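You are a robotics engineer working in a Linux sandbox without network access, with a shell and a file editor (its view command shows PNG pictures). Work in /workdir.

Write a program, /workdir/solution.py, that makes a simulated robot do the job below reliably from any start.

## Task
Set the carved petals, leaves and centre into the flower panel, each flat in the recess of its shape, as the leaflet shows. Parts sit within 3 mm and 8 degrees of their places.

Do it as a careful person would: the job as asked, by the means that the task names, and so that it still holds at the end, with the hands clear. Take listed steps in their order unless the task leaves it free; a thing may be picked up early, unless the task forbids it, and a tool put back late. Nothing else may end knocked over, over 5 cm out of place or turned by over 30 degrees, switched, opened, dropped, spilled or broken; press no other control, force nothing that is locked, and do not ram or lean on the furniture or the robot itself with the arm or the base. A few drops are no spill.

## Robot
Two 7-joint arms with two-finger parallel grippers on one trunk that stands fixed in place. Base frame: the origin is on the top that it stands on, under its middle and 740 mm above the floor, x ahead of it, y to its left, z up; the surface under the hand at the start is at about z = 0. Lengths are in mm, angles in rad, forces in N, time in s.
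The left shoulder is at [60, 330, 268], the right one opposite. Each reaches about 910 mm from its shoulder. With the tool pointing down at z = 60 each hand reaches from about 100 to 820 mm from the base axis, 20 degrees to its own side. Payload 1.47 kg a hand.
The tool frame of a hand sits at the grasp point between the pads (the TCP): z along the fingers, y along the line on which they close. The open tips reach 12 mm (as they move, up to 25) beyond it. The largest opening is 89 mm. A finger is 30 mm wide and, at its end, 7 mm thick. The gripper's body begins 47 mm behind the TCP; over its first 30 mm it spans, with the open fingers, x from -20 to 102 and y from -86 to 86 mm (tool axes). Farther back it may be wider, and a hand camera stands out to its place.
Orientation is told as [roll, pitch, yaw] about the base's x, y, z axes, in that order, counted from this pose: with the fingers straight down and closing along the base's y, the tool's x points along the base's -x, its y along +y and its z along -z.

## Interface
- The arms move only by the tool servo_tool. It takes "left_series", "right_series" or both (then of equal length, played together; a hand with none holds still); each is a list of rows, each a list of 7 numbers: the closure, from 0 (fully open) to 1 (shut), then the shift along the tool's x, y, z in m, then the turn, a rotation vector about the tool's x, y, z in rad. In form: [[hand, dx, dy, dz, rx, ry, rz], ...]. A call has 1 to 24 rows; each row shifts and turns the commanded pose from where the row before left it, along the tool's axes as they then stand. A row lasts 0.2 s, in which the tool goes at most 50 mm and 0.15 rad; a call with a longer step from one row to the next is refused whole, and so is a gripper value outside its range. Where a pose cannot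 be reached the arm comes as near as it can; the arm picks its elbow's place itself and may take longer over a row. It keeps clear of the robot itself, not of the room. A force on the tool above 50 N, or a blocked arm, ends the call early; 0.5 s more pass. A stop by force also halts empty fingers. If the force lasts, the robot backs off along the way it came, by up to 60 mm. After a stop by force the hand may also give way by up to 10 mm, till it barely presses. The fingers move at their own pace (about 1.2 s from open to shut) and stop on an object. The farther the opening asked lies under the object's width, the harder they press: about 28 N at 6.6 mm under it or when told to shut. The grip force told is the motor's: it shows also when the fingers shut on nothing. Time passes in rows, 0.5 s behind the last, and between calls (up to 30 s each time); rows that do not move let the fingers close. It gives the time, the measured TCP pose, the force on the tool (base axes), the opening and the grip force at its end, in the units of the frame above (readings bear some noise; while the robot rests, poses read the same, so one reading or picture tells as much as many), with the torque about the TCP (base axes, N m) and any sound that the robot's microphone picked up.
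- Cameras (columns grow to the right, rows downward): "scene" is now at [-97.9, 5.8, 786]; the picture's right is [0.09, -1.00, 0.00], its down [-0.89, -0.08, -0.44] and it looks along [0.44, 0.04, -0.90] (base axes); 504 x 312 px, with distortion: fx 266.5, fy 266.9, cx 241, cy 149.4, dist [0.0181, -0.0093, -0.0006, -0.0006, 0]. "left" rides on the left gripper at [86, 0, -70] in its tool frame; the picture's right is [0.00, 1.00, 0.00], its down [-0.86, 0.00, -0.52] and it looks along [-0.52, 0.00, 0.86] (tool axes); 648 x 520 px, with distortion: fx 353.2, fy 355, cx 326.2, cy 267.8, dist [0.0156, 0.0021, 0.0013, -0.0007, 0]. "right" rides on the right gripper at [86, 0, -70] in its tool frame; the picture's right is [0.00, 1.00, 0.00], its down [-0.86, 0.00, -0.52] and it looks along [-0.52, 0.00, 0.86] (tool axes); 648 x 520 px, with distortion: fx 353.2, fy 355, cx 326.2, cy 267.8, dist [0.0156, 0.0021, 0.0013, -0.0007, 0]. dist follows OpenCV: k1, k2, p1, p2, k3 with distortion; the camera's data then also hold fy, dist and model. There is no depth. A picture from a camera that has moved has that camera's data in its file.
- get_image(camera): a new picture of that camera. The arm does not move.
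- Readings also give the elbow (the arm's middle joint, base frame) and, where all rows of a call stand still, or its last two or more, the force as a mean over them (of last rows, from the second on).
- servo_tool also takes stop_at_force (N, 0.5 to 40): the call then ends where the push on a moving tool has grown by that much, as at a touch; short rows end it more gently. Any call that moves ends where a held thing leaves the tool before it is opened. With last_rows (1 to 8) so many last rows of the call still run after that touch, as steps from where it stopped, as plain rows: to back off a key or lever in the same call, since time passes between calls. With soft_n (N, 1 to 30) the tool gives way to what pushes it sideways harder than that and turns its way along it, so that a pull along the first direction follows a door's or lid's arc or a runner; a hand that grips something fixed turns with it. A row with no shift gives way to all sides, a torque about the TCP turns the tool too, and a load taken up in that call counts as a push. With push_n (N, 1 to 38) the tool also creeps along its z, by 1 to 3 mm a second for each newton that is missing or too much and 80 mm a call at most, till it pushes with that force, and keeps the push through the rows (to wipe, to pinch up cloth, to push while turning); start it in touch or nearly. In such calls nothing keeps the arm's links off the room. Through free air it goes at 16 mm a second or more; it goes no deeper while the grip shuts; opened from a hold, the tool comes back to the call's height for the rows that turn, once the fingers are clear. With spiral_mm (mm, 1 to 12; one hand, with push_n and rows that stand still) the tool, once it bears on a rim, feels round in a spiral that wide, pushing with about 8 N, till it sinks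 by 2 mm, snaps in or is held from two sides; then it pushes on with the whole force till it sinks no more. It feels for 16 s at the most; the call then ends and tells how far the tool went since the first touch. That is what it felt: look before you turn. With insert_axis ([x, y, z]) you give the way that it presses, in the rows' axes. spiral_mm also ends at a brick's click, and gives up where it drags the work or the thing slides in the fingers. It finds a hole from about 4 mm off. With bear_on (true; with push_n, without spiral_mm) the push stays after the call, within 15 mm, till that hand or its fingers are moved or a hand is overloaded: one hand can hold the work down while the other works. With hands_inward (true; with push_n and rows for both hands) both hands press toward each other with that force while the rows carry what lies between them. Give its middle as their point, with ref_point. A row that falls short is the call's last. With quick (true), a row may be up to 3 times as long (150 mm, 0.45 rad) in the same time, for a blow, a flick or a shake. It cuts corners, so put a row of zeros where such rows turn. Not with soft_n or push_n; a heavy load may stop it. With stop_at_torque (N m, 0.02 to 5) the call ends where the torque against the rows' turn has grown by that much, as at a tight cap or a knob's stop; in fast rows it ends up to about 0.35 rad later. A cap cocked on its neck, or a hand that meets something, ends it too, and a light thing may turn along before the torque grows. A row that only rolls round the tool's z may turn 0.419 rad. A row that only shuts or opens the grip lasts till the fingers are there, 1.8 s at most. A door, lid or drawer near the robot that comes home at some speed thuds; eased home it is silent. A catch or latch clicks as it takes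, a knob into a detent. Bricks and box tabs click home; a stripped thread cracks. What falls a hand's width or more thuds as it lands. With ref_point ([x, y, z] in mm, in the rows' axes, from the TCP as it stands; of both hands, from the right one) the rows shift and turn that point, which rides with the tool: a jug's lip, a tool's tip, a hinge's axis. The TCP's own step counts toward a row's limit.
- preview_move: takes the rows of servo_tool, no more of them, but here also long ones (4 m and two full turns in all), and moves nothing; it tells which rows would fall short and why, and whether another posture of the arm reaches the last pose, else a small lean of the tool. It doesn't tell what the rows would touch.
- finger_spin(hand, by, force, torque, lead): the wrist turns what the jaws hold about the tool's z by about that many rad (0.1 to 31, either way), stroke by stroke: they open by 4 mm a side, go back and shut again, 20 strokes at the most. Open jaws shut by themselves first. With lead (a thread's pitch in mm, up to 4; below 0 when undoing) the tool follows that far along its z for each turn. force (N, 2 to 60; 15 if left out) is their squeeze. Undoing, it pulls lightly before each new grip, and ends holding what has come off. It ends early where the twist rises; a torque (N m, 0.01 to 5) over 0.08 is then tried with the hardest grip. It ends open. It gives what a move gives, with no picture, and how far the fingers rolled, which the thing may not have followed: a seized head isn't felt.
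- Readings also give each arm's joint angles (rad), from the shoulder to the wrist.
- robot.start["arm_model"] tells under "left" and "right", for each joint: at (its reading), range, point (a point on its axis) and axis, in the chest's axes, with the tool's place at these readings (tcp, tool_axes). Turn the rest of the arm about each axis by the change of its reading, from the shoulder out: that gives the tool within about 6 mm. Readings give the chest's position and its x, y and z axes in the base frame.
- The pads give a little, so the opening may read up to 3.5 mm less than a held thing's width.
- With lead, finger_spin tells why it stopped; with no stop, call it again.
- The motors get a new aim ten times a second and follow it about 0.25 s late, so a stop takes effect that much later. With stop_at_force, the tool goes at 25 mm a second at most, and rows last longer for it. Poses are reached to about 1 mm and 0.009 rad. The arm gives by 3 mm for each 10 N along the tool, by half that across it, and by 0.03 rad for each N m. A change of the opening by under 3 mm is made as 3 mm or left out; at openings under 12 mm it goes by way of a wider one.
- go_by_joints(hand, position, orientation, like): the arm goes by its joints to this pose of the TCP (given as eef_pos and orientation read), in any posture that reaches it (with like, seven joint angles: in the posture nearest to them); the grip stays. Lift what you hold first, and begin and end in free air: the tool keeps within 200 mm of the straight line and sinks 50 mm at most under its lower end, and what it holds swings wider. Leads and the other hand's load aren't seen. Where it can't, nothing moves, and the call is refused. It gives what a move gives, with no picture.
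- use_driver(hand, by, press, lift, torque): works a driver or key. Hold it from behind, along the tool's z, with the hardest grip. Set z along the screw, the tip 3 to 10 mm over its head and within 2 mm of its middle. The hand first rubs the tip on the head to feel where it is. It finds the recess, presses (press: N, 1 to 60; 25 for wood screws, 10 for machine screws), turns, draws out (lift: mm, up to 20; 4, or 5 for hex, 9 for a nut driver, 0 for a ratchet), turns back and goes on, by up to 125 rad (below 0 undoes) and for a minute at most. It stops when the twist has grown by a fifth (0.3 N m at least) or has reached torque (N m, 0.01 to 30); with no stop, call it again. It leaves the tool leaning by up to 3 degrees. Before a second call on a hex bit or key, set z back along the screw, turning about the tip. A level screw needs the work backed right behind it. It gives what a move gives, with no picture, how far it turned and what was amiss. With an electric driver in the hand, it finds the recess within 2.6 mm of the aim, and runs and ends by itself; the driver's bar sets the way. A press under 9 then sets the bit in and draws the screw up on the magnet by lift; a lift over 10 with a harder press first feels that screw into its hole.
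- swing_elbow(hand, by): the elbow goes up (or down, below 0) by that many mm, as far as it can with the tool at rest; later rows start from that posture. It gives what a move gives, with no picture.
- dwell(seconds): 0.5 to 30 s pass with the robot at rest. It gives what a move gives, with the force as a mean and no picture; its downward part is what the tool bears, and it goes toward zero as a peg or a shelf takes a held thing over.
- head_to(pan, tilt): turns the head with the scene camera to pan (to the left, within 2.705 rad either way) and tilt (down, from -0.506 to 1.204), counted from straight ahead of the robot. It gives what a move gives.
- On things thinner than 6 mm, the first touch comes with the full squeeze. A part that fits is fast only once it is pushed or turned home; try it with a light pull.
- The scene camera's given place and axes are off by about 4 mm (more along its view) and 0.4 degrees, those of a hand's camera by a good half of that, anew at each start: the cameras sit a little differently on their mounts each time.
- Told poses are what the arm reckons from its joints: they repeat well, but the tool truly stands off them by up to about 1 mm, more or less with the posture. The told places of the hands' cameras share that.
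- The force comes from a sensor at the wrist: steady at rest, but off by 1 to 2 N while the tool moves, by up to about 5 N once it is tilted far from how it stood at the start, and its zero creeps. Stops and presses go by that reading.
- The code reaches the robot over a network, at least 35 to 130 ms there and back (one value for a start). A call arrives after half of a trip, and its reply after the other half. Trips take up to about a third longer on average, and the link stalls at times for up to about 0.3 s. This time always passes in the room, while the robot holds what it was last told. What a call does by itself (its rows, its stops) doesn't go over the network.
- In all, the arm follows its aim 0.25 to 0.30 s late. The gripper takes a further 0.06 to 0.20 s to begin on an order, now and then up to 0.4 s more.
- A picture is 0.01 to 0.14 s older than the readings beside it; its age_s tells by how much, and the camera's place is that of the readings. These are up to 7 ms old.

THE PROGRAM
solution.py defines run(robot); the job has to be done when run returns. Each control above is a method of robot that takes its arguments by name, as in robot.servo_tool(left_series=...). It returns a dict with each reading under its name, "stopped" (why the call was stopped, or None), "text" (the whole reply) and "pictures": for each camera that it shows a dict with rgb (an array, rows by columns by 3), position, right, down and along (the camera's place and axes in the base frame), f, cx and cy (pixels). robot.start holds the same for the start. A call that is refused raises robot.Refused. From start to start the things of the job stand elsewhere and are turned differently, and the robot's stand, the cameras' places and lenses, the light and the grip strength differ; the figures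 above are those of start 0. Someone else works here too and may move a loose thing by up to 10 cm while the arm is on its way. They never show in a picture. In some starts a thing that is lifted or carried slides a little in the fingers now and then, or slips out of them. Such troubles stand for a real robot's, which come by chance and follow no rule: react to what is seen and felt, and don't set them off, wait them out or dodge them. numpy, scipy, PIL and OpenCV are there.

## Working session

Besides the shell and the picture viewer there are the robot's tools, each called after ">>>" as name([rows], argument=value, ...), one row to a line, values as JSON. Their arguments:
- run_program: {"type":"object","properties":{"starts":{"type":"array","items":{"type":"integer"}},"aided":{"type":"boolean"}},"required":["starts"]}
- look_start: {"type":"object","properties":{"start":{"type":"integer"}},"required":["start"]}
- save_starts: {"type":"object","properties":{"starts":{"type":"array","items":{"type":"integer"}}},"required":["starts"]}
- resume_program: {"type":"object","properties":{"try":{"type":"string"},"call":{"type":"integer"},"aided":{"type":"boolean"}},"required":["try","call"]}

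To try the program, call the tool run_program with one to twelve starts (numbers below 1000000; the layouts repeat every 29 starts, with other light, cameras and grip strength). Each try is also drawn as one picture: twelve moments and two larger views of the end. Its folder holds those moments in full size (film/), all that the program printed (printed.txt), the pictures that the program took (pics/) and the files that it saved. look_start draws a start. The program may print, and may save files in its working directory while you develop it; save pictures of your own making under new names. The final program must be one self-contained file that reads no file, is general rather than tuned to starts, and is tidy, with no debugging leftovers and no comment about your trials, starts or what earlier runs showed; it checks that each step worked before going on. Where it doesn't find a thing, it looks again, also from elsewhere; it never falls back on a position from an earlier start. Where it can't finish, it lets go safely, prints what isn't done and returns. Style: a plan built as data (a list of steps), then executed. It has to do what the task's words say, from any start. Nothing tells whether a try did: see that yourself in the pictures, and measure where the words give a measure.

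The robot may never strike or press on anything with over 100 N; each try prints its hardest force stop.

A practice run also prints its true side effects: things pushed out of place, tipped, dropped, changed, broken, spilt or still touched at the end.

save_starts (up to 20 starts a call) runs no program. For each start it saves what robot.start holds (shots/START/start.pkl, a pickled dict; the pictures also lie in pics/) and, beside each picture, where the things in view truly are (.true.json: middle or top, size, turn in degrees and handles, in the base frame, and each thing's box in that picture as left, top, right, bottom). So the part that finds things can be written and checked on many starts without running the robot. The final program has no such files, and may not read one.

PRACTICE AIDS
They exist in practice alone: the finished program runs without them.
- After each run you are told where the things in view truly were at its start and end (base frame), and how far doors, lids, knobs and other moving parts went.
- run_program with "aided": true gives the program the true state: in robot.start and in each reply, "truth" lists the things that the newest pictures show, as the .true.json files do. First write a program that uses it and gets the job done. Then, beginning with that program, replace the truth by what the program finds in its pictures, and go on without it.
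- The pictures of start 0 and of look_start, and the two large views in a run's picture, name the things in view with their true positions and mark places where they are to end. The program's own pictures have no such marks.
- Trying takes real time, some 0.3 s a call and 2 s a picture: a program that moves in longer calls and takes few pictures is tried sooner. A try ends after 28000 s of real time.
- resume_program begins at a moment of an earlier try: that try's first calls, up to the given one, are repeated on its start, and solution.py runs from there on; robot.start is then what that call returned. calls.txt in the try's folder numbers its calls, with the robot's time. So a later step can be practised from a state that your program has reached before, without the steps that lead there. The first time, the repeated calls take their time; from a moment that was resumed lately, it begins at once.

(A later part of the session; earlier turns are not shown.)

```bash
cd /workdir; ls; ls dev src; wc -l src/*.py; cat src/a_base.py src/b_vision.py
```

```text
dev
pics
runs
shots
solution.py
src
src_v1
start0
dev:
S.py
a1.py
a2.py
a3.py
a4.py
a5.py
a6.py
a7.py
a8.py
b1.py
b10.py
b11.py
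b12.py
b13.py
b14.py
b15.py
b16.py
b17.py
b2.py
b3.py
b4.py
b5.py
b6.py
b7.py
b8.py
b9.py
build.py
c1.py
c2.py
cam.py
colours.pkl
cov.py
cov2.py
data.py
drift.py
drift2.py
drop.py
e1.py
e_.py
ed.py
elb.py
exp2.py
hooks.py
ins.py
lib0.py
lib1.py
miss.py
mont.py
nm.py
o.png
ov.py
p1.py
panels.pkl
psim.py
pv.py
pv2.py
rec.py
replay.py
s1.py
s2.py
s3.py
scenes0.png
scenes1.png
sd.sh
sight.pkl
sm.py
sn.sh
st.py
st2.py
survey_exp.py
t1.py
t2.py
t3.py
tr.py
tr2.py
truth.pkl
x.py

src:
a_base.py
b_vision.py
c_panel.py
c_stray.py
d_room.py
e_arm.py
f_plan.py
g_job.py
  198 src/a_base.py
  280 src/b_vision.py
   77 src/c_panel.py
   71 src/c_stray.py
   94 src/d_room.py
  228 src/e_arm.py
  407 src/f_plan.py
  466 src/g_job.py
 1821 total
"""Sets the carved petals, leaves and centre into the flower panel, in the leaflet's order.

Lengths are in mm, angles in rad. A pose is a 4 x 4 matrix. A part's own frame lies in the middle
of its foot, with x along its length (outward, once it is set) and z up.
"""
from collections import Counter, namedtuple
from contextlib import suppress
from dataclasses import dataclass
from functools import cached_property
from itertools import islice, product

import cv2
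import numpy as np
from scipy import ndimage
from scipy.spatial.transform import Rotation

UP = np.array([0.0, 0.0, 1.0])


class Trouble(Exception):
    """A step did not work out."""


# ---------------------------------------------------------------- poses

def turn(axis, angle):
    """Poses turned about x (0), y (1) or z (2); the angle may be an array."""
    angle = np.asarray(angle, float)
    pose = np.tile(np.eye(4), angle.shape + (1, 1))
    i, j = (axis + 1) % 3, (axis + 2) % 3
    pose[..., i, i] = pose[..., j, j] = np.cos(angle)
    pose[..., j, i], pose[..., i, j] = np.sin(angle), -np.sin(angle)
    return pose


def shift(x=0.0, y=0.0, z=0.0):
    """Shifted poses; the lengths may be arrays."""
    offset = np.stack(np.broadcast_arrays(x, y, z), -1)
    pose = np.tile(np.eye(4), offset.shape[:-1] + (1, 1))
    pose[..., :3, 3] = offset
    return pose


def upright(x, y, z, yaw):
    return shift(x, y, z) @ turn(2, yaw)


def nudged(pose, step):
    """The pose shifted by step[:3] and turned about its own origin by step[3:], in outer axes."""
    new = pose.copy()
    new[:3, :3] = Rotation.from_rotvec(step[3:]).as_matrix() @ pose[:3, :3]
    new[:3, 3] += step[:3]
    return new


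def difference(start, end):
    """The step that nudges start into end."""
    rotation = Rotation.from_matrix(end[:3, :3] @ start[:3, :3].T)
    return np.r_[end[:3, 3] - start[:3, 3], rotation.as_rotvec()]


def apply(pose, points):
    return points @ np.swapaxes(pose[..., :3, :3], -1, -2) + pose[..., None, :3, 3]


def yaw_of(pose):
    return np.arctan2(pose[..., 1, 0], pose[..., 0, 0])


def tilt_of(pose):
    return np.arccos(np.clip(pose[..., 2, 2], -1, 1))


def wrap(angle):
    return (angle + np.pi) % (2 * np.pi) - np.pi


def unit(vectors):
    return vectors / np.maximum(np.linalg.norm(vectors, axis=-1, keepdims=True), 1e-9)


def gap(one, other):
    """The distance between two poses, seen from above."""
    return np.linalg.norm(one[..., :2, 3] - other[..., :2, 3], axis=-1)


def box(xs, ys, zs):
    return np.array([(x, y, z) for x in xs for y in ys for z in zs], float)


def at_height(outline, z):
    return np.c_[outline, np.full(len(outline), z)]


def outward(outline):
    """The outward normals of an outline that runs counterclockwise."""
    along = np.roll(outline, -1, 0) - np.roll(outline, 1, 0)
    return unit(np.c_[along[:, 1], -along[:, 0]])


# ---------------------------------------------------------------- the parts and the panel

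def mirrored(half):
    return np.r_[half, (half * [1, -1])[-2:0:-1]]


def petal_outline(length, width, blunt=0.6, sharp=0.975):
    s = np.linspace(1, 0, 25)
    s = (1 - np.cos(np.pi * s)) / 4 + s * s / 2
    widest = blunt / (blunt + sharp)
    half = (s / widest) ** blunt * ((1 - s) / (1 - widest)) ** sharp * width / 2
    return mirrored(np.c_[(s - 0.5) * length, half])


def drop_outline(length, width, tip_radius):
    radius = width / 2
    corner = np.arccos((tip_radius - radius) / (length - radius - tip_radius))
    a, b = np.linspace(0, corner, 11), np.linspace(corner, np.pi, 5)
    blunt = np.c_[length / 2 + radius * (np.cos(a) - 1), radius * np.sin(a)]
    tip = np.c_[tip_radius * (np.cos(b) + 1) - length / 2, tip_radius * np.sin(b)]
    return mirrored(np.r_[blunt, np.linspace(blunt[-1], tip[0], 5)[1:-1], tip])


def disc_outline(diameter):
    a = np.arange(32) * np.pi / 16
    return np.c_[np.cos(a), np.sin(a)] * diameter / 2


@dataclass(frozen=True, eq=False)
class Shape:
    """A kind of part: a straight prism with a rounded shoulder."""
    name: str
    outline: np.ndarray
    shoulder: float
    height: float
    crown: float
    colour: tuple

    @cached_property
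    def points(self):
        """The corners of its hull."""
        size = np.ptp(self.outline, axis=0)
        rings = [(0.3, 0.0), (0.0, 0.6), (0.0, self.shoulder),
                 (0.3 * self.crown, 0.3 * self.shoulder + 0.7 * self.height), (self.crown, self.height)]
        return np.concatenate([at_height(self.outline * (1 - 2 * inset / size), z) for inset, z in rings])

    @property
    def middle(self):
        return np.array([[0.0, 0.0, self.height / 2]])


# Colours are log(red / green), log(blue / green).
ROUND = Shape("round petal", drop_outline(26.5, 23.1, 5.4), 16.5, 20.6, 3.5, (0.60, -0.61))
LONG = Shape("long petal", petal_outline(56.7, 32.2), 12.9, 16.2, 6.0, (0.24, -0.36))
SHORT = Shape("short petal", petal_outline(42.6, 32.2), 12.9, 16.2, 5.6, (0.35, -0.92))
LEAF = Shape("leaf", petal_outline(68.8, 36.2), 12.7, 16.2, 5.8, (-0.10, -0.63))
CENTRE = Shape("centre", disc_outline(33.3), 27.5, 31.2, 5.5, (0.35, -0.21))
SHAPES = (ROUND, LONG, SHORT, LEAF, CENTRE)
MAT, TABLE, PALE = (0.34, 0.11), (-0.02, -0.28), (0.06, -0.07)
PANEL_WOOD, RECESS_WOOD = (0.67, -0.52), (0.41, -0.365)

PANEL_HALF = np.array([96.0, 186.0])
PANEL_TOP, RECESS_FLOOR, RECESS_PLAY = 18.0, 12.2, 0.3
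CLAMPS = [box((x - 11.5, x + 11.5), (y - 14.5, y + 14.5), (0, 28)) for x in (-54, 54) for y in (-191, 191)]

Recess = namedtuple("Recess", "shape pose")


def ring_of(shape, count, first, pose):
    return [Recess(shape, turn(2, first + 2 * np.pi * k / count) @ pose) for k in range(count)]


# The places of the parts in the panel's frame, whose y runs along the panel's length.
RECESSES = (ring_of(ROUND, 8, np.pi / 8, shift(33.4, 0, RECESS_FLOOR))
            + ring_of(LONG, 4, np.pi / 4, shift(71.5, 0, RECESS_FLOOR))
            + ring_of(SHORT, 4, 0, shift(64.4, 0, RECESS_FLOOR))
            + ring_of(LEAF, 2, 0, upright(-11.9, 134.3, RECESS_FLOOR, 1.988))
            + ring_of(CENTRE, 1, 0, shift(0, 0, RECESS_FLOOR)))


# ---------------------------------------------------------------- the gripper

FULL_OPENING = 88.8
FINGER_HALF_WIDTH = 15.0


def fingertip(opening):
    """How far the fingertips reach beyond the TCP."""
    return np.interp(opening, [0, 18, 26.7, 36, 44.8, 62, 88.8], [24.6, 25.6, 25.4, 24.6, 23.7, 20.5, 12.3])


def finger_hulls(opening):
    """Convex pieces that hold both fingers and their links, in the tool's frame."""
    tip, pad, wide = fingertip(opening), opening / 2, (-FINGER_HALF_WIDTH, FINGER_HALF_WIDTH)
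    one = [box(wide, (pad, pad + 7), (tip, tip - 18)),
           box(wide, (pad, pad + 13), (tip - 18, tip - 42)),
           np.r_[box((-13, 13), (pad + 3, pad + 23), (tip - 40,)), box((-16, 16), (10, 56), (-52,))]]
    return one + [piece * [1, -1, 1] for piece in one]


# ---------------------------------------------------------------- pictures

def rigid(axes, origin):
    """The pose whose x, y and z axes come nearest to the given ones."""
    left, _, right = np.linalg.svd(np.array(axes, float).T)
    pose = shift(*origin)
    pose[:3, :3] = left @ right
    return pose


def camera_pose(picture):
    return rigid([picture["right"], picture["down"], picture["along"]], picture["position"])


class Camera:
    """A hand camera: where it sits on the tool, and its colour cast."""

    def __init__(self, mount):
        self.told_mount = self.mount = mount
        self.cast = np.zeros(2)


class View:
    """One picture of a hand camera."""

    def __init__(self, picture, camera, opening):
        self.camera, self.opening = camera, opening
        self.tool = camera_pose(picture) @ np.linalg.inv(camera.told_mount)
        self.lens = np.array([[picture["f"], 0, picture["cx"]],
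                              [0, picture.get("fy", picture["f"]), picture["cy"]], [0, 0, 1]])
        self.distortion = np.array(picture.get("dist", np.zeros(5)), float)
        # The camera sharpens brightness and blurs colour; give both the same softness.
        ycc = cv2.cvtColor(np.asarray(picture["rgb"], np.float32), cv2.COLOR_RGB2YCrCb)
        ycc[..., 0] = cv2.GaussianBlur(ycc[..., 0], (0, 0), 1.2)
        ycc[..., 1:] = cv2.GaussianBlur(ycc[..., 1:], (0, 0), 0.6)
        self.rgb = np.maximum(cv2.cvtColor(ycc, cv2.COLOR_YCrCb2RGB), 0) + 3
        self.size = self.rgb.shape[:2]

    @property
    def pose(self):
        return self.tool @ self.camera.mount

    @property
    def eye(self):
        return self.pose[:3, 3]

    def project(self, points):
        pose = self.pose
        local = (points - pose[:3, 3]) @ pose[:3, :3]
        depth = np.maximum(local[..., 2], 1e-3)
        x, y = np.clip(local[..., 0] / depth, -4, 4), np.clip(local[..., 1] / depth, -4, 4)
        k1, k2, p1, p2, k3 = self.distortion
        r2 = np.minimum(x * x + y * y, 4)
        radial = 1 + r2 * (k1 + r2 * (k2 + r2 * k3))
        bent = np.stack([x * radial + 2 * p1 * x * y + p2 * (r2 + 2 * x * x),
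                         y * radial + 2 * p2 * x * y + p1 * (r2 + 2 * y * y)], -1)
        return bent * np.diag(self.lens)[:2] + self.lens[:2, 2]

    def locate(self, pixel, z):
        """The point at height z that a pixel shows."""
        x, y = cv2.undistortPoints(np.reshape(pixel, (1, 1, 2)).astype(float), self.lens, self.distortion)[0, 0]
        ray = self.pose[:3, :3] @ [x, y, 1]
        return self.eye + ray * (z - self.eye[2]) / min(ray[2], -1e-3)

    def covered(self, hulls, margin=0):
        """The pixels that convex bodies cover, widened by a margin."""
        mask = np.zeros(self.size, np.uint8)
        for points in hulls:
            corners = cv2.convexHull(np.round(self.project(points) * 16).astype(np.int32))
            cv2.fillConvexPoly(mask, corners, 1, shift=4)
        return grown(mask, margin)

    def fingers(self, margin):
        return self.covered([apply(self.tool, piece) for piece in finger_hulls(self.opening)], margin)

    def pick(self, image, pixels, outside):
        """The image's values at the nearest pixels."""
        column, row = np.moveaxis(np.round(pixels).astype(int), -1, 0)
        inside = (column >= 0) & (column < self.size[1]) & (row >= 0) & (row < self.size[0])
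        return np.where(inside, image[row * inside, column * inside], outside)

    def colour(self, rgb):
        """log(red / green) and log(blue / green), made up for the camera's cast and for bleaching in bright light."""
        logs = np.log(rgb)
        bleached = np.clip((rgb.max(-1, keepdims=True) - 225) / 30, 0, 1)
        return (logs[..., ::2] - logs[..., 1:2] - self.camera.cast.astype(np.float32)) * (1 + 0.5 * bleached)

    def unlike(self, *colours):
        """For each of the colours, how far every pixel is from it."""
        own = self.colour(self.rgb)
        return np.array([np.hypot(own[..., 0] - u, own[..., 1] - v) for u, v in colours])


def grown(mask, pixels):
    """A mask widened (or, below 0, narrowed) by so many pixels."""
    disc = cv2.getStructuringElement(cv2.MORPH_ELLIPSE, (2 * abs(pixels) + 1,) * 2)
    return (cv2.dilate if pixels > 0 else cv2.erode)(mask.astype(np.uint8), disc) > 0


def blobs(mask, least):
    """The connected regions of a mask that have at least so many pixels."""
    count, labels, stats, _ = cv2.connectedComponentsWithStats(mask.astype(np.uint8), connectivity=4)
    return [labels == i for i in range(1, count) if stats[i, cv2.CC_STAT_AREA] >= least]


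def measure_cast(views):
    """Sets a camera's colour cast from how it shows the mat and the table."""
    camera = views[0].camera
    for _ in range(3):
        colours = np.concatenate([view.colour(view.rgb[::4, ::4][view.rgb[::4, ::4].max(-1) < 245])
                                  for view in views])
        errors = [colours - known for known in (MAT, TABLE)]
        errors = [error[np.linalg.norm(error, axis=1) < 0.17] for error in errors]
        errors = [np.median(error, axis=0) for error in errors if len(error) > 500]
        if errors:
            camera.cast = camera.cast + np.mean(errors, axis=0)


def edge_offsets(view, pixels, normals, reach):
    """Finds the border between two colours along each normal, within so many pixels.

    Gives the offsets, how clear each border is, and the colours on its inner side. Each pixel is
    split into shares of both colours, so that shading does not shift the border.
    """
    steps = np.arange(-reach - 2.5, reach + 2.6, 0.5)
    at = (pixels[:, None] + normals[:, None] * steps[:, None]).astype(np.float32)
    profile = cv2.remap(view.rgb, at[..., 0], at[..., 1], cv2.INTER_LINEAR, borderMode=cv2.BORDER_REPLICATE)
    profile = profile.astype(float)
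    sides = np.stack([profile[:, :3].mean(1), profile[:, -3:].mean(1)], 1)
    tie = 0.01 * np.linalg.norm(sides, axis=2).prod(1)[:, None, None]
    gram = sides @ sides.transpose(0, 2, 1) + tie + np.eye(2)
    shares = np.linalg.solve(gram, sides @ profile.transpose(0, 2, 1) + tie)
    outer = np.clip(shares[:, 1] / np.maximum(shares.sum(1), 0.2), -0.2, 1.2)
    slope = outer[:, 4:] - outer[:, :-4]
    peak, best = slope.max(1), slope.argmax(1)
    weight = np.maximum(slope - 0.5 * peak[:, None], 0) * (abs(np.arange(slope.shape[1]) - best[:, None]) < 6)
    offsets = weight @ steps[2:-2] / np.maximum(weight.sum(1), 1e-9)
    contrast = np.log(sides[:, 0] / sides[:, 1])
    contrast = np.linalg.norm(contrast - 0.8 * contrast.mean(1, keepdims=True), axis=1)
    clear = np.clip(contrast / 0.15, 0, 1) * (peak > 0.3) * (abs(offsets) < reach + 0.5)
    return offsets, clear, view.colour(sides[:, 0])


def settle(misses, weights, start, leeway, tolerance):
    """Robust least squares: misses far over the tolerance count little; the unknowns stay about 0 by their leeway."""
    x = start
    for _ in range(3):
        miss = misses(x)
        slopes = np.stack([misses(x + 1e-5 * axis) - miss for axis in np.eye(len(x))]) / 1e-5
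        pull = slopes * weights / (1 + (miss / tolerance) ** 2)
        x = x - np.linalg.solve(pull @ slopes.T + np.diag(leeway ** -2.0), pull @ miss + x / leeway ** 2)
    return x


# ---------------------------------------------------------------- finding the parts

Fit = namedtuple("Fit", "pose agreement seen")
LYING = np.array([15, 15, 0.7, 0.003, 0.003, 0.6])
SURE = 0.74


def silhouette(view, shape, pose, count=100):
    """Evenly spread points of a part (in its own frame) on its outline in a view, and the normals there."""
    points = shape.points
    pixels = view.project(apply(pose, points))
    order = cv2.convexHull(pixels.astype(np.float32), returnPoints=False).ravel()
    order = np.r_[order, order[0]]
    run = np.r_[0, np.cumsum(np.linalg.norm(np.diff(pixels[order], axis=0), axis=1))]
    spread = np.arange(count) * run[-1] / count
    rim = np.stack([np.interp(spread, run, column) for column in points[order].T], 1)
    return rim, outward(view.project(apply(pose, rim)))


def fit_part(views, shape, guess, leeway, reaches=(5, 3, 2, 2), hidden=None):
    """Fits a part's outline to its edges in the views.

    The leeway tells how far the pose may lie from the guess (x, y, z and the turns about them).
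    The result's agreement is the share of the outline in sight that lies on an edge of the part.
    """
    hidden = hidden or [view.fingers(4) for view in views]
    step, agreement, seen = np.zeros(6), 0.0, 0.0
    for reach in reaches:
        edges, in_sight = [], 0
        for view, mask in zip(views, hidden):
            rim, normals = silhouette(view, shape, nudged(guess, step))
            pixels = view.project(apply(nudged(guess, step), rim))
            offsets, clear, colours = edge_offsets(view, pixels, normals, reach)
            free = ~view.pick(mask, pixels, True) & ~view.pick(mask, pixels + 3 * normals, True)
            weights = free * clear * (np.linalg.norm(colours - shape.colour, axis=1) < 0.4)
            edges.append((view, rim, normals, pixels + normals * offsets[:, None], weights))
            in_sight += free.sum()

        def misses(x):
            pose = nudged(guess, x)
            return np.concatenate([((view.project(apply(pose, rim)) - found) * normals).sum(1)
                                   for view, rim, normals, found, _ in edges])

        weights = np.concatenate([edge[-1] for edge in edges])
        step = settle(misses, weights, step, leeway, 0.3 * reach)
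        agreement = ((abs(misses(step)) < 0.9) & (weights > 0.2)).sum() / max(in_sight, 1)
        seen = in_sight / len(weights)
    return Fit(nudged(guess, step), agreement, seen)


def right_end(view, shape, pose, hidden):
    """What the end that faces the camera says for a pose: 1 for a plain foot, -1 for a carved foot or a plain top."""
    facing = unit(view.eye - pose[:3, 3]) @ pose[:3, 2]
    face = np.concatenate([shape.outline * scale for scale in np.linspace(0.1, 0.7, 8)])
    pixels = view.project(apply(pose, at_height(face, shape.height * (facing > 0))))
    if abs(facing) < 0.5 or view.pick(hidden, pixels, True).any():
        return 0.0
    brightness = np.log(ndimage.map_coordinates(view.rgb[..., 1], pixels.T[::-1], order=1, mode="nearest"))
    # A plain face still shows the grain, which runs along the part.
    grain = np.c_[face[:, 0], np.vander(face[:, 1] / 10, 7)]
    relief = np.std(brightness - grain @ np.linalg.lstsq(grain, brightness, rcond=None)[0])
    carved = np.clip(2 * np.log(relief / 0.018 + 1e-6), -1, 1)
    return min(carved, 0.0) if facing > 0 else -carved


def overlap(view, shape, pose, blob, hidden):
    """Intersection over union of a part's outline with a blob's hull."""
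    body = view.covered([apply(pose, shape.points)]) & ~hidden
    blob = blob.astype(np.uint8)
    blob = (cv2.fillConvexPoly(blob, cv2.convexHull(cv2.findNonZero(blob)), 1) > 0) & ~hidden
    return (body & blob).sum() / max((body | blob).sum(), 1)


def part_masks(view):
    """For each kind of part, the pixels that may show it."""
    unlike = view.unlike(*[shape.colour for shape in SHAPES], MAT, TABLE, PALE)
    parts, backdrop = unlike[:len(SHAPES)], unlike[len(SHAPES):].min(0)
    nearest = parts.min(0)
    return {shape: grown(grown((own < backdrop) & (own < nearest + 0.1) & (own < 0.45), -2), 2)
            for shape, own in zip(SHAPES, parts)}


def standard_form(pixels):
    """The convex hull of pixels, centred and scaled to an area of 1000, with its former middle and area."""
    hull = cv2.convexHull(pixels.astype(np.float32))
    moments = cv2.moments(hull)
    area = max(moments["m00"], 1e-6)
    middle = np.array([moments["m10"], moments["m01"]]) / area
    return ((hull - middle) * np.sqrt(1000 / area)).astype(np.float32), middle, area


def match_blob(view, shape, blob):
    """Upright poses on the table in which a part would look like a blob, the likeliest first."""
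    form, middle, area = standard_form(cv2.findNonZero(grown(blob, 1).astype(np.uint8)))
    x, y, _ = view.locate(middle, shape.height / 2)
    scores, poses = [], []
    for yaw in np.arange(1 if shape is CENTRE else 24) * np.pi / 12:
        own_form, own_middle, own_area = standard_form(view.project(apply(upright(x, y, 0, yaw), shape.points)))
        scores.append(cv2.intersectConvexConvex(form, own_form)[0] * (0.55 < area / own_area < 1.7))
        poses.append(upright(*view.locate(2 * middle - own_middle, shape.height / 2)[:2], 0, yaw))
    scores = np.array(scores)
    peaks = np.flatnonzero((scores >= np.roll(scores, 1)) & (scores >= np.roll(scores, -1)) & (scores > 780))
    return [poses[i] for i in peaks[np.argsort(-scores[peaks])][:3]]


def on_table(shape, pose):
    """The nearest pose in which the part stands upright on the table."""
    return upright(*apply(pose, shape.middle)[0, :2], 0, 0.0 if shape is CENTRE else yaw_of(pose))


Sighting = namedtuple("Sighting", "shape pose score")


def sight_parts(view, hidden):
    """The parts that a view shows standing on the table."""
    sightings = []
    for shape, mask in part_masks(view).items():
        for blob in blobs(mask & ~hidden, 120):
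            fits = [fit_part([view], shape, pose, LYING, hidden=[hidden]) for pose in match_blob(view, shape, blob)]
            scores = [fit.agreement * overlap(view, shape, fit.pose, grown(blob, 1), hidden) * (fit.seen > 0.5)
                      for fit in fits]
            if max(scores, default=0) > SURE:
                sightings.append(Sighting(shape, on_table(shape, fits[np.argmax(scores)].pose), max(scores)))
    return sightings
```

```bash
cd /workdir; cat src/g_job.py
```

```text
# ---------------------------------------------------------------- the job

SAFE_HEIGHT = 330.0
# For the left arm (the right one mirrors them): the camera's place, and the last joint's angle.
SURVEY = [((450, 530, 435), 0.9), ((250, 430, 435), 0.9), ((250, 130, 435), 1.7),
          ((500, 80, 435), 0.0), ((500, 380, 435), 0.0), ((200, 480, 435), -0.9)]
SECOND_SURVEY = [((250, 580, 435), -1.7), ((350, 430, 435), -0.9), ((350, 80, 435), -1.7),
                 ((600, 380, 435), 0.0), ((250, 230, 435), 0.9)]
PARKED = ((410, 570, SAFE_HEIGHT + 50), 0.0)
# Close looks at a place: the last joint's angle and the camera's slant.
SIDES = ((-1.8, 0.6), (0.0, 0.2), (1.8, 0.6))
HELD = np.array([2.0, 2.0, 0.7, 0.002, 0.002, 0.08])
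SUNK_WITHIN, FLUSH_WITHIN = 2.6, 1.5


class Job:
    def __init__(self, robot):
        self.arms = [Arm(robot, "left"), Arm(robot, "right")]
        self.world = Planner(self.arms)
        self.parked = set()
        self.views, self.known, self.searched = [], [], []

    # ---- getting about

    @staticmethod
    def station(arm, place, twist):
        """A place and yaw given for the left arm, for this arm."""
        sign = np.sign(arm.shoulder[1])
        place = np.array(place) * [1, sign, 1]
        return place, arm.yaw_for(place, sign * twist)

    @staticmethod
    def fly(arm, pose):
        """Moves to a pose, both ends being above everything."""
        ways = [arm.sweep(arm.pose, pose, bulge) for bulge in BULGES]
        arm.follow([min(ways, key=lambda way: np.sum(~arm.posture(way)[0]))])

    def travel(self, arm, pose, opening, then=()):
        """Takes an empty hand to a pose, if there is a way and the arm could go on along the further legs."""
        legs = self.world.route(arm, arm.pose, pose, max(opening, arm.opening), self.world.solids())
        if not legs:
            return False
        for other in self.arms:
            if other is not arm:
                self.park(other)
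        if not arm.would_reach([*legs, *then]):
            return False
        self.parked.discard(arm)
        arm.asked = opening
        arm.follow(legs)
        return True

    def park(self, arm):
        if arm in self.parked:
            return
        place, yaw = self.station(arm, *PARKED)
        pose = upright(*place, yaw) @ DOWN
        legs = self.world.room and self.world.route(arm, arm.pose, pose, arm.opening, self.world.solids())
        if legs:
            arm.follow(legs)
        else:
            arm.go(shift(z=max(0, SAFE_HEIGHT - arm.pose[2, 3])) @ arm.pose, 45)
            self.fly(arm, pose)
        if abs(arm.joints[2]) > 0.2:
            arm.straighten()
        self.parked.add(arm)

    def clear_hands(self):
        for arm in self.arms:
            self.park(arm)

    def raise_hands(self):
        for arm in self.arms:
            arm.asked = FULL_OPENING
            arm.go(shift(z=max(0, SAFE_HEIGHT - arm.pose[2, 3])) @ arm.pose, 45)
        for arm in sorted(self.arms, key=lambda arm: -abs(arm.pose[1, 3])):
            arm.go(arm.pose @ turn(2, np.clip(arm.twist, -1.5, 1.5) - arm.twist), 45)
            self.park(arm)

    # ---- looking

    def views_of(self, point, distance, count=3):
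        """Pictures of a point from several sides, by the better placed arm first."""
        views = []
        arms = sorted(self.arms, key=lambda arm: abs(np.linalg.norm(point - arm.shoulder) - 470))
        for arm, (twist, slant) in product(arms, SIDES):
            earlier = [view.eye for view in views if view.camera is arm.camera]
            poses = self.world.outlooks(arm, point, distance, twist, slant, earlier)[:12:2]
            if len(views) < count and any(self.travel(arm, pose, FULL_OPENING) for pose in poses):
                views.append(arm.look())
        return views

    def overview(self, stations):
        """Pictures of the whole table from above."""
        views = []
        self.clear_hands()
        for arm in self.arms:
            self.parked.discard(arm)
            arm.asked = FULL_OPENING
            for eye, twist in stations:
                self.fly(arm, arm.looking(*self.station(arm, eye, twist)))
                views.append(arm.look())
            measure_cast(views[-len(stations):])
            self.park(arm)
        return views

    def hidden_in(self, view):
        """The pixels that the fingers, the panel and the parts in it cover."""
        world = self.world
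        seated = [apply(world.seat(i), RECESSES[i].shape.points) for i in world.seated]
        return view.fingers(6) | view.covered(panel_hulls(world.panel) + seated, 1)

    def map_room(self):
        """Takes whatever the survey shows, other than the panel and the parts, for obstacles."""
        world = self.world
        self.known += [apply(pose, shape.points) for shape, pose in world.standing()]
        posts = [MAST] + [post for arm in self.arms for post in base_posts(arm.shoulder)]
        world.room = Room(self.views, panel_hulls(world.panel) + self.known, posts)

    def take_stock(self):
        """Finds the loose parts and the obstacles in the survey's pictures."""
        world = self.world
        sightings = [seen for view in self.views for seen in sight_parts(view, self.hidden_in(view))]
        world.loose, self.known = [], []

        def support(seen):
            return seen.score + sum(other.score for other in sightings
                                    if other.shape is seen.shape and gap(other.pose, seen.pose) < 8)

        for seen in sorted(sightings, key=support, reverse=True):
            if world.missing(seen.shape) and all(gap(seen.pose, part.pose) > 20 for part in world.loose):
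                world.loose.append(Part(seen.shape, seen.pose))
        self.map_room()

    def find_panel(self):
        """Finds the panel, and from close pictures of it where the cameras truly sit; tells whether it did."""
        world, rough = self.world, locate_panel(self.views)
        if rough is None:
            return False
        above = [view for view in self.views if gap(view.pose, rough) < 370]
        world.panel, _ = fit_panel(above, rough)
        self.take_stock()
        close = self.views_of(world.panel[:3, 3] + PANEL_TOP * UP, 200, 6)
        self.views += close
        world.panel, agreement = fit_panel(above + close, world.panel)
        return agreement > 0.55

    def survey(self):
        """Finds the panel, the parts and the obstacles."""
        found = False
        for stations in (SURVEY, SECOND_SURVEY):
            self.views += self.overview(stations)
            found = found or self.find_panel()
            if found:
                self.take_stock()
                if not any(self.world.missing(shape) for shape in SHAPES):
                    return
        if not found:
            raise Trouble("the flower panel is not to be seen")

    def add(self, part):
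        """Notes a further loose part; the room may have taken it for an obstacle."""
        self.world.loose.append(part)
        if self.world.room.free_around(part.middle[None]) < 0:
            self.map_room()

    def note(self, view):
        """Brings the upright loose parts up to date with a picture."""
        world, hidden = self.world, self.hidden_in(view)
        sightings = sorted(sight_parts(view, hidden), key=lambda seen: -seen.score)
        bare = ground_pixels(view, []) & ~hidden
        for part in [part for part in world.loose if not part.toppled]:
            near = [seen for seen in sightings if seen.shape is part.shape and gap(seen.pose, part.pose) < 15]
            pixels = view.project(apply(part.pose, 0.6 * part.shape.points + 0.4 * part.shape.middle))
            if near and (np.linalg.norm(view.eye - part.middle) < 300 or gap(near[0].pose, part.pose) > 5):
                part.pose = near[0].pose
            elif not near and view.pick(bare, pixels, False).mean() > 0.5:
                world.loose.remove(part)
        for seen in sightings:
            if (world.missing(seen.shape) and all(gap(seen.pose, part.pose) > 20 for part in world.loose)
                    and np.linalg.norm(view.eye - seen.pose[:3, 3]) < 400
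                    and right_end(view, seen.shape, seen.pose, hidden) == 0):
                self.add(Part(seen.shape, seen.pose))

    def clues(self, views, shape):
        known = [apply(pose, kind.points) for kind, pose in self.world.standing()]
        return [clue_in(view, shape, self.world.panel, known) for view in views]

    def inspect(self, shape, place):
        """Looks closely at a place for a part of this kind and notes how it lies; tells whether it is there."""
        clues = self.clues(self.views_of(place, 170), shape)
        places, _ = likely_places(clues)
        distances = np.linalg.norm(places - place, axis=1)
        if len(clues) < 2 or distances.min(initial=np.inf) > 40:
            return False
        pose, quality = fit_tumbled(clues, shape, places[distances.argmin()])
        if quality < (0.55 if self.world.room.free_around(apply(pose, shape.middle)) > 0 else 0.8):
            return False
        self.add(Part(shape, on_table(shape, pose) if tilt_of(pose) < 0.15 and pose[2, 3] < 4 else pose))
        return True

    def search(self, shape, point=None):
        """Finds a further part of this kind: round a point first, then on the whole table."""
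        for stations in ([None] if point is not None else []) + [SURVEY, SECOND_SURVEY]:
            views = self.overview(stations) if stations else self.views_of(point, 280)
            places, strengths = likely_places(self.clues(views, shape))
            strengths += 0.4 * (self.world.room.free_around(places) > 0)
            for kind, place in self.searched:
                strengths -= 0.2 * (kind is shape) * (np.linalg.norm(places - place, axis=1) < 30)
            for place in places[np.argsort(-strengths)][:3]:
                if self.inspect(shape, place):
                    return
                self.searched.append((shape, place))
        raise Trouble(f"no {shape.name} is to be seen within reach")

    def find_again(self, part, point):
        """Forgets where a part was, and looks for it from that point on."""
        if part in self.world.loose:
            self.world.loose.remove(part)
        if self.world.missing(part.shape):
            self.search(part.shape, np.r_[point[:2], PANEL_TOP])

    def review(self):
        """Makes sure that every recess shows its part."""
        world = self.world
        views = self.views_of(world.panel[:3, 3] + PANEL_TOP * UP, 280)
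        for shape in SHAPES:
            clues = [clue_in(view, shape, world.panel, []) for view in views]
            for i in [i for i in world.seated if RECESSES[i].shape is shape]:
                top = apply(world.seat(i), at_height(shape.outline / 2, shape.height))
                if sum(view.pick(likeness, view.project(top), 0).sum() for view, _, likeness in clues) < 0:
                    world.seated.remove(i)
        if len(world.seated) < len(RECESSES):
            raise Trouble("not every recess shows its part")

    # ---- handling one part

    def approach(self, shape):
        """Chooses a move for a part of this kind and takes the hand above that part; None if there is none."""
        for arm in self.arms:
            if arm.askew:
                self.park(arm)
        for move in self.world.moves(shape):
            grasp = move.part.pose @ move.grip
            hover, deep, lifted = (backed(grasp, distance) for distance in (HOVER, -4, LIFT))
            carry = self.carry_route(move, lifted, np.linalg.inv(move.grip), move.target)
            if carry and self.travel(move.arm, hover, move.opening, [
                    line(hover, deep), line(deep, lifted), *carry, line(carry[-1][-1], move.target @ move.grip)]):
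                return move
        return None

    def confirm(self, move):
        """Whether the part is seen to stand where the move expects it, or so near that the grip still fits."""
        part, shape, planned, view = move.part, move.part.shape, move.part.pose, move.arm.look()
        self.note(view)
        fit = fit_part([view], shape, part.pose, LYING, hidden=[self.hidden_in(view)])
        if part not in self.world.loose or fit.agreement < 0.65:
            self.find_again(part, part.middle)
            return False
        part.pose = on_table(shape, fit.pose)
        moved = np.linalg.norm(apply(part.pose, shape.points) - apply(planned, shape.points), axis=1).max()
        cost, opening = self.world.pick_costs(move.arm, part, Grips(move.grip[None], np.array([move.width]), 0))
        fits = moved < 2.5 or (moved < 8 and np.isfinite(cost[0]) and opening[0] >= move.opening)
        if not fits:
            self.world.avoid(move.arm, planned @ move.grip)
        return fits

    def carry_route(self, move, start, held, target):
        points = move.part.shape.points
        end = raised(target, CARRY - apply(target, points)[:, 2].min()) @ np.linalg.inv(held)
        return self.world.route(move.arm, start, end, move.width, self.world.solids(move.part), apply(held, points[::3]))

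    def carry(self, move, held, target):
        legs = self.carry_route(move, move.arm.pose, held, target)
        if not legs:
            raise Trouble(f"there is no way to carry the {move.part.shape.name}")
        move.arm.follow(legs, 30)

    def pick_up(self, move, away=backed):
        """Grasps and lifts the part; gives its pose in the tool's frame."""
        arm, part = move.arm, move.part
        pose = part.pose @ move.grip
        arm.go(away(pose, 24))
        if arm.feel(away(pose, 24), pose, 6):
            raise Trouble(f"the fingers met something beside a {part.shape.name}")
        arm.set_opening(move.width - 12)
        if abs(arm.opening - move.width + 0.5) > (7 if part.toppled else 3.5):
            raise Trouble(f"the fingers did not close on the {part.shape.name}")
        held = np.linalg.inv(arm.pose) @ part.pose
        held[1, 3] = np.linalg.inv(move.grip)[1, 3]
        arm.go(away(arm.pose, LIFT))
        return held

    @staticmethod
    def check_hold(move, held):
        """The held part's pose in the tool's frame, as the hand's camera shows it if it shows it clearly."""
        view = move.arm.look()
        expected = view.tool @ held
        fit = fit_part([view], move.part.shape, expected, HELD, (6, 4, 3, 2, 2))
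        pose = raised(fit.pose, expected[2, 3] - fit.pose[2, 3]) if fit.agreement > 0.5 else expected
        return np.linalg.inv(view.tool) @ pose

    def put_down(self, move, held, target):
        """Puts the held part on the table and takes the hand away."""
        arm, pose = move.arm, target @ np.linalg.inv(held)
        self.carry(move, held, target)
        arm.go(raised(pose, 14))
        arm.feel(raised(pose, 14), raised(pose, -4), 3)
        arm.set_opening(move.opening if target is move.part.pose else move.width + WIDE)
        arm.go(backed(arm.pose, HOVER))
        move.part.pose = target

    def insert(self, move, held):
        """Lowers the held part into its recess, feeling for it if need be; tells whether it sank in."""
        arm, seat = move.arm, move.target @ np.linalg.inv(held)
        self.carry(move, held, move.target)
        arm.go(raised(seat, 20))
        arm.feel(raised(seat, 20), raised(seat, -3), 3)
        for enough, options in ((FLUSH_WITHIN, {}), (SUNK_WITHIN, {"spiral_mm": 3})):
            if arm.pose[2, 3] - seat[2, 3] > enough:
                arm.push_down(6, **options)
        sunk = arm.pose[2, 3] - seat[2, 3] < SUNK_WITHIN
        if sunk:
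            arm.set_opening(move.width + NARROW)
        else:
            self.world.avoid(arm, arm.pose)
        arm.lift(CARRY if sunk else CARRY - PANEL_TOP)
        return sunk

    @staticmethod
    def touch(arm, pose):
        """Lowers shut fingers till they press lightly; gives how far above the pose that is."""
        arm.set_opening(0)
        arm.go(raised(pose, 12))
        arm.feel(raised(pose, 12), raised(pose, -5), 4)
        return arm.pose[2, 3] - pose[2, 3]

    def drag(self, move):
        """Slides a part along the table under the shut fingers."""
        arm, pose = move.arm, move.part.pose @ move.grip
        arm.go(backed(pose, 24))
        self.touch(arm, pose)
        arm.push_down(5)
        arm.push_down(5, move.target @ np.linalg.inv(move.part.pose))
        arm.lift(LIFT)
        move.part.pose = move.target

    def press_home(self, move):
        """Presses on the inserted part with shut fingers; tells whether its top lies as low as it should."""
        for arm in sorted(self.arms, key=lambda arm: arm is not move.arm):
            for pose in self.world.touching_poses(arm, move.part.shape, move.target)[:4]:
                above = raised(pose, 22)
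                if self.travel(arm, above, 0, [line(above, pose)]):
                    height = self.touch(arm, pose)
                    if height > FLUSH_WITHIN:
                        arm.push_down(10)
                        height = self.touch(arm, pose)
                    arm.go(raised(pose, 35))
                    return height < FLUSH_WITHIN
        return True

    def take_out(self, move):
        """Takes a part that sits badly out of its recess, and puts it back where it stood."""
        former, move.part.pose = move.part.pose, move.target
        self.world.seated.remove(move.recess)
        self.world.loose.append(move.part)
        if not self.travel(move.arm, raised(move.target @ move.grip, CARRY), move.width + NARROW):
            raise Trouble(f"there is no way back to the {move.part.shape.name}")
        held = self.pick_up(move, raised)
        self.world.avoid(move.arm, move.arm.pose)
        move.part.pose = former
        self.put_down(move, held, former)

    def carry_out(self, move):
        """Takes the part to its target, or else back to where it stood."""
        if not move.width:
            return self.drag(move)
        part, held = move.part, self.pick_up(move)
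        if move.recess is None:
            self.put_down(move, held, move.target)
        elif not self.insert(move, self.check_hold(move, held)):
            self.put_down(move, held, part.pose)
        else:
            self.world.loose.remove(part)
            self.world.seated.add(move.recess)
            if not self.press_home(move):
                self.take_out(move)

    @staticmethod
    def let_go(arm, opening):
        """Frees a hand after a mishap; what it still holds is first lowered till it stands."""
        if arm.holding:
            arm.feel(arm.pose, raised(arm.pose, -arm.pose[2, 3]), 3)
        arm.set_opening(opening)
        arm.go(raised(backed(arm.pose, LIFT), LIFT))

    def look_further(self, shape):
        """Looks for a missing part of this kind, or else for more room round the known ones."""
        if self.world.missing(shape):
            return self.search(shape)
        for part in [part for part in self.world.loose if part.shape is shape]:
            self.views += self.views_of(part.middle, 220, 6)
            self.map_room()
            self.find_again(part, part.middle)
        raise Trouble(f"there is no way to take a {shape.name}")

    def attempt(self, shape):
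        """Makes one move with a part of this kind, or looks about if there is none."""
        move = self.approach(shape)
        if move is None:
            return self.look_further(shape)
        # After a rough move, the part has to be looked at anew.
        rough = move.part.toppled or not move.width
        if rough or self.confirm(move):
            try:
                self.carry_out(move)
            except Trouble:
                point = (move.arm.pose @ np.linalg.inv(move.grip))[:3, 3]
                self.world.avoid(move.arm, move.arm.pose)
                self.let_go(move.arm, move.opening)
                self.find_again(move.part, point)
            else:
                if rough:
                    self.find_again(move.part, move.part.middle)

    def set_part(self, shape):
        """Sets one part of this kind."""
        wanted, troubles = len(self.world.vacant(shape)) - 1, []
        for _ in range(20):
            try:
                self.attempt(shape)
            except Trouble as trouble:
                troubles.append(trouble)
                if len(troubles) == 3:
                    raise
                self.clear_hands()
            if len(self.world.vacant(shape)) <= wanted:
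                return
        raise Trouble(f"a {shape.name} would not go into its recess")

    def give_up(self, trouble):
        """Tells what is not done, and leaves the hands empty and clear as far as they can be moved."""
        left = Counter(recess.shape.name for i, recess in enumerate(RECESSES) if i not in self.world.seated)
        print(f"Not done: {trouble}. Still to be set:", ", ".join(f"{n} x {name}" for name, n in left.items()) or "nothing")
        for arm in self.arms:
            with suppress(Trouble):
                if arm.holding:
                    self.let_go(arm, arm.opening + WIDE)
                self.park(arm)


# The parts are set in the leaflet's order, which is that of RECESSES.
PLAN = ([(Job.raise_hands,), (Job.survey,)]
        + [(Job.set_part, recess.shape) for recess in RECESSES]
        + [(Job.review,), (Job.clear_hands,)])


def run(robot):
    job = Job(robot)
    try:
        for step, *arguments in PLAN:
            step(job, *arguments)
    except Trouble as trouble:
        job.give_up(trouble)
```

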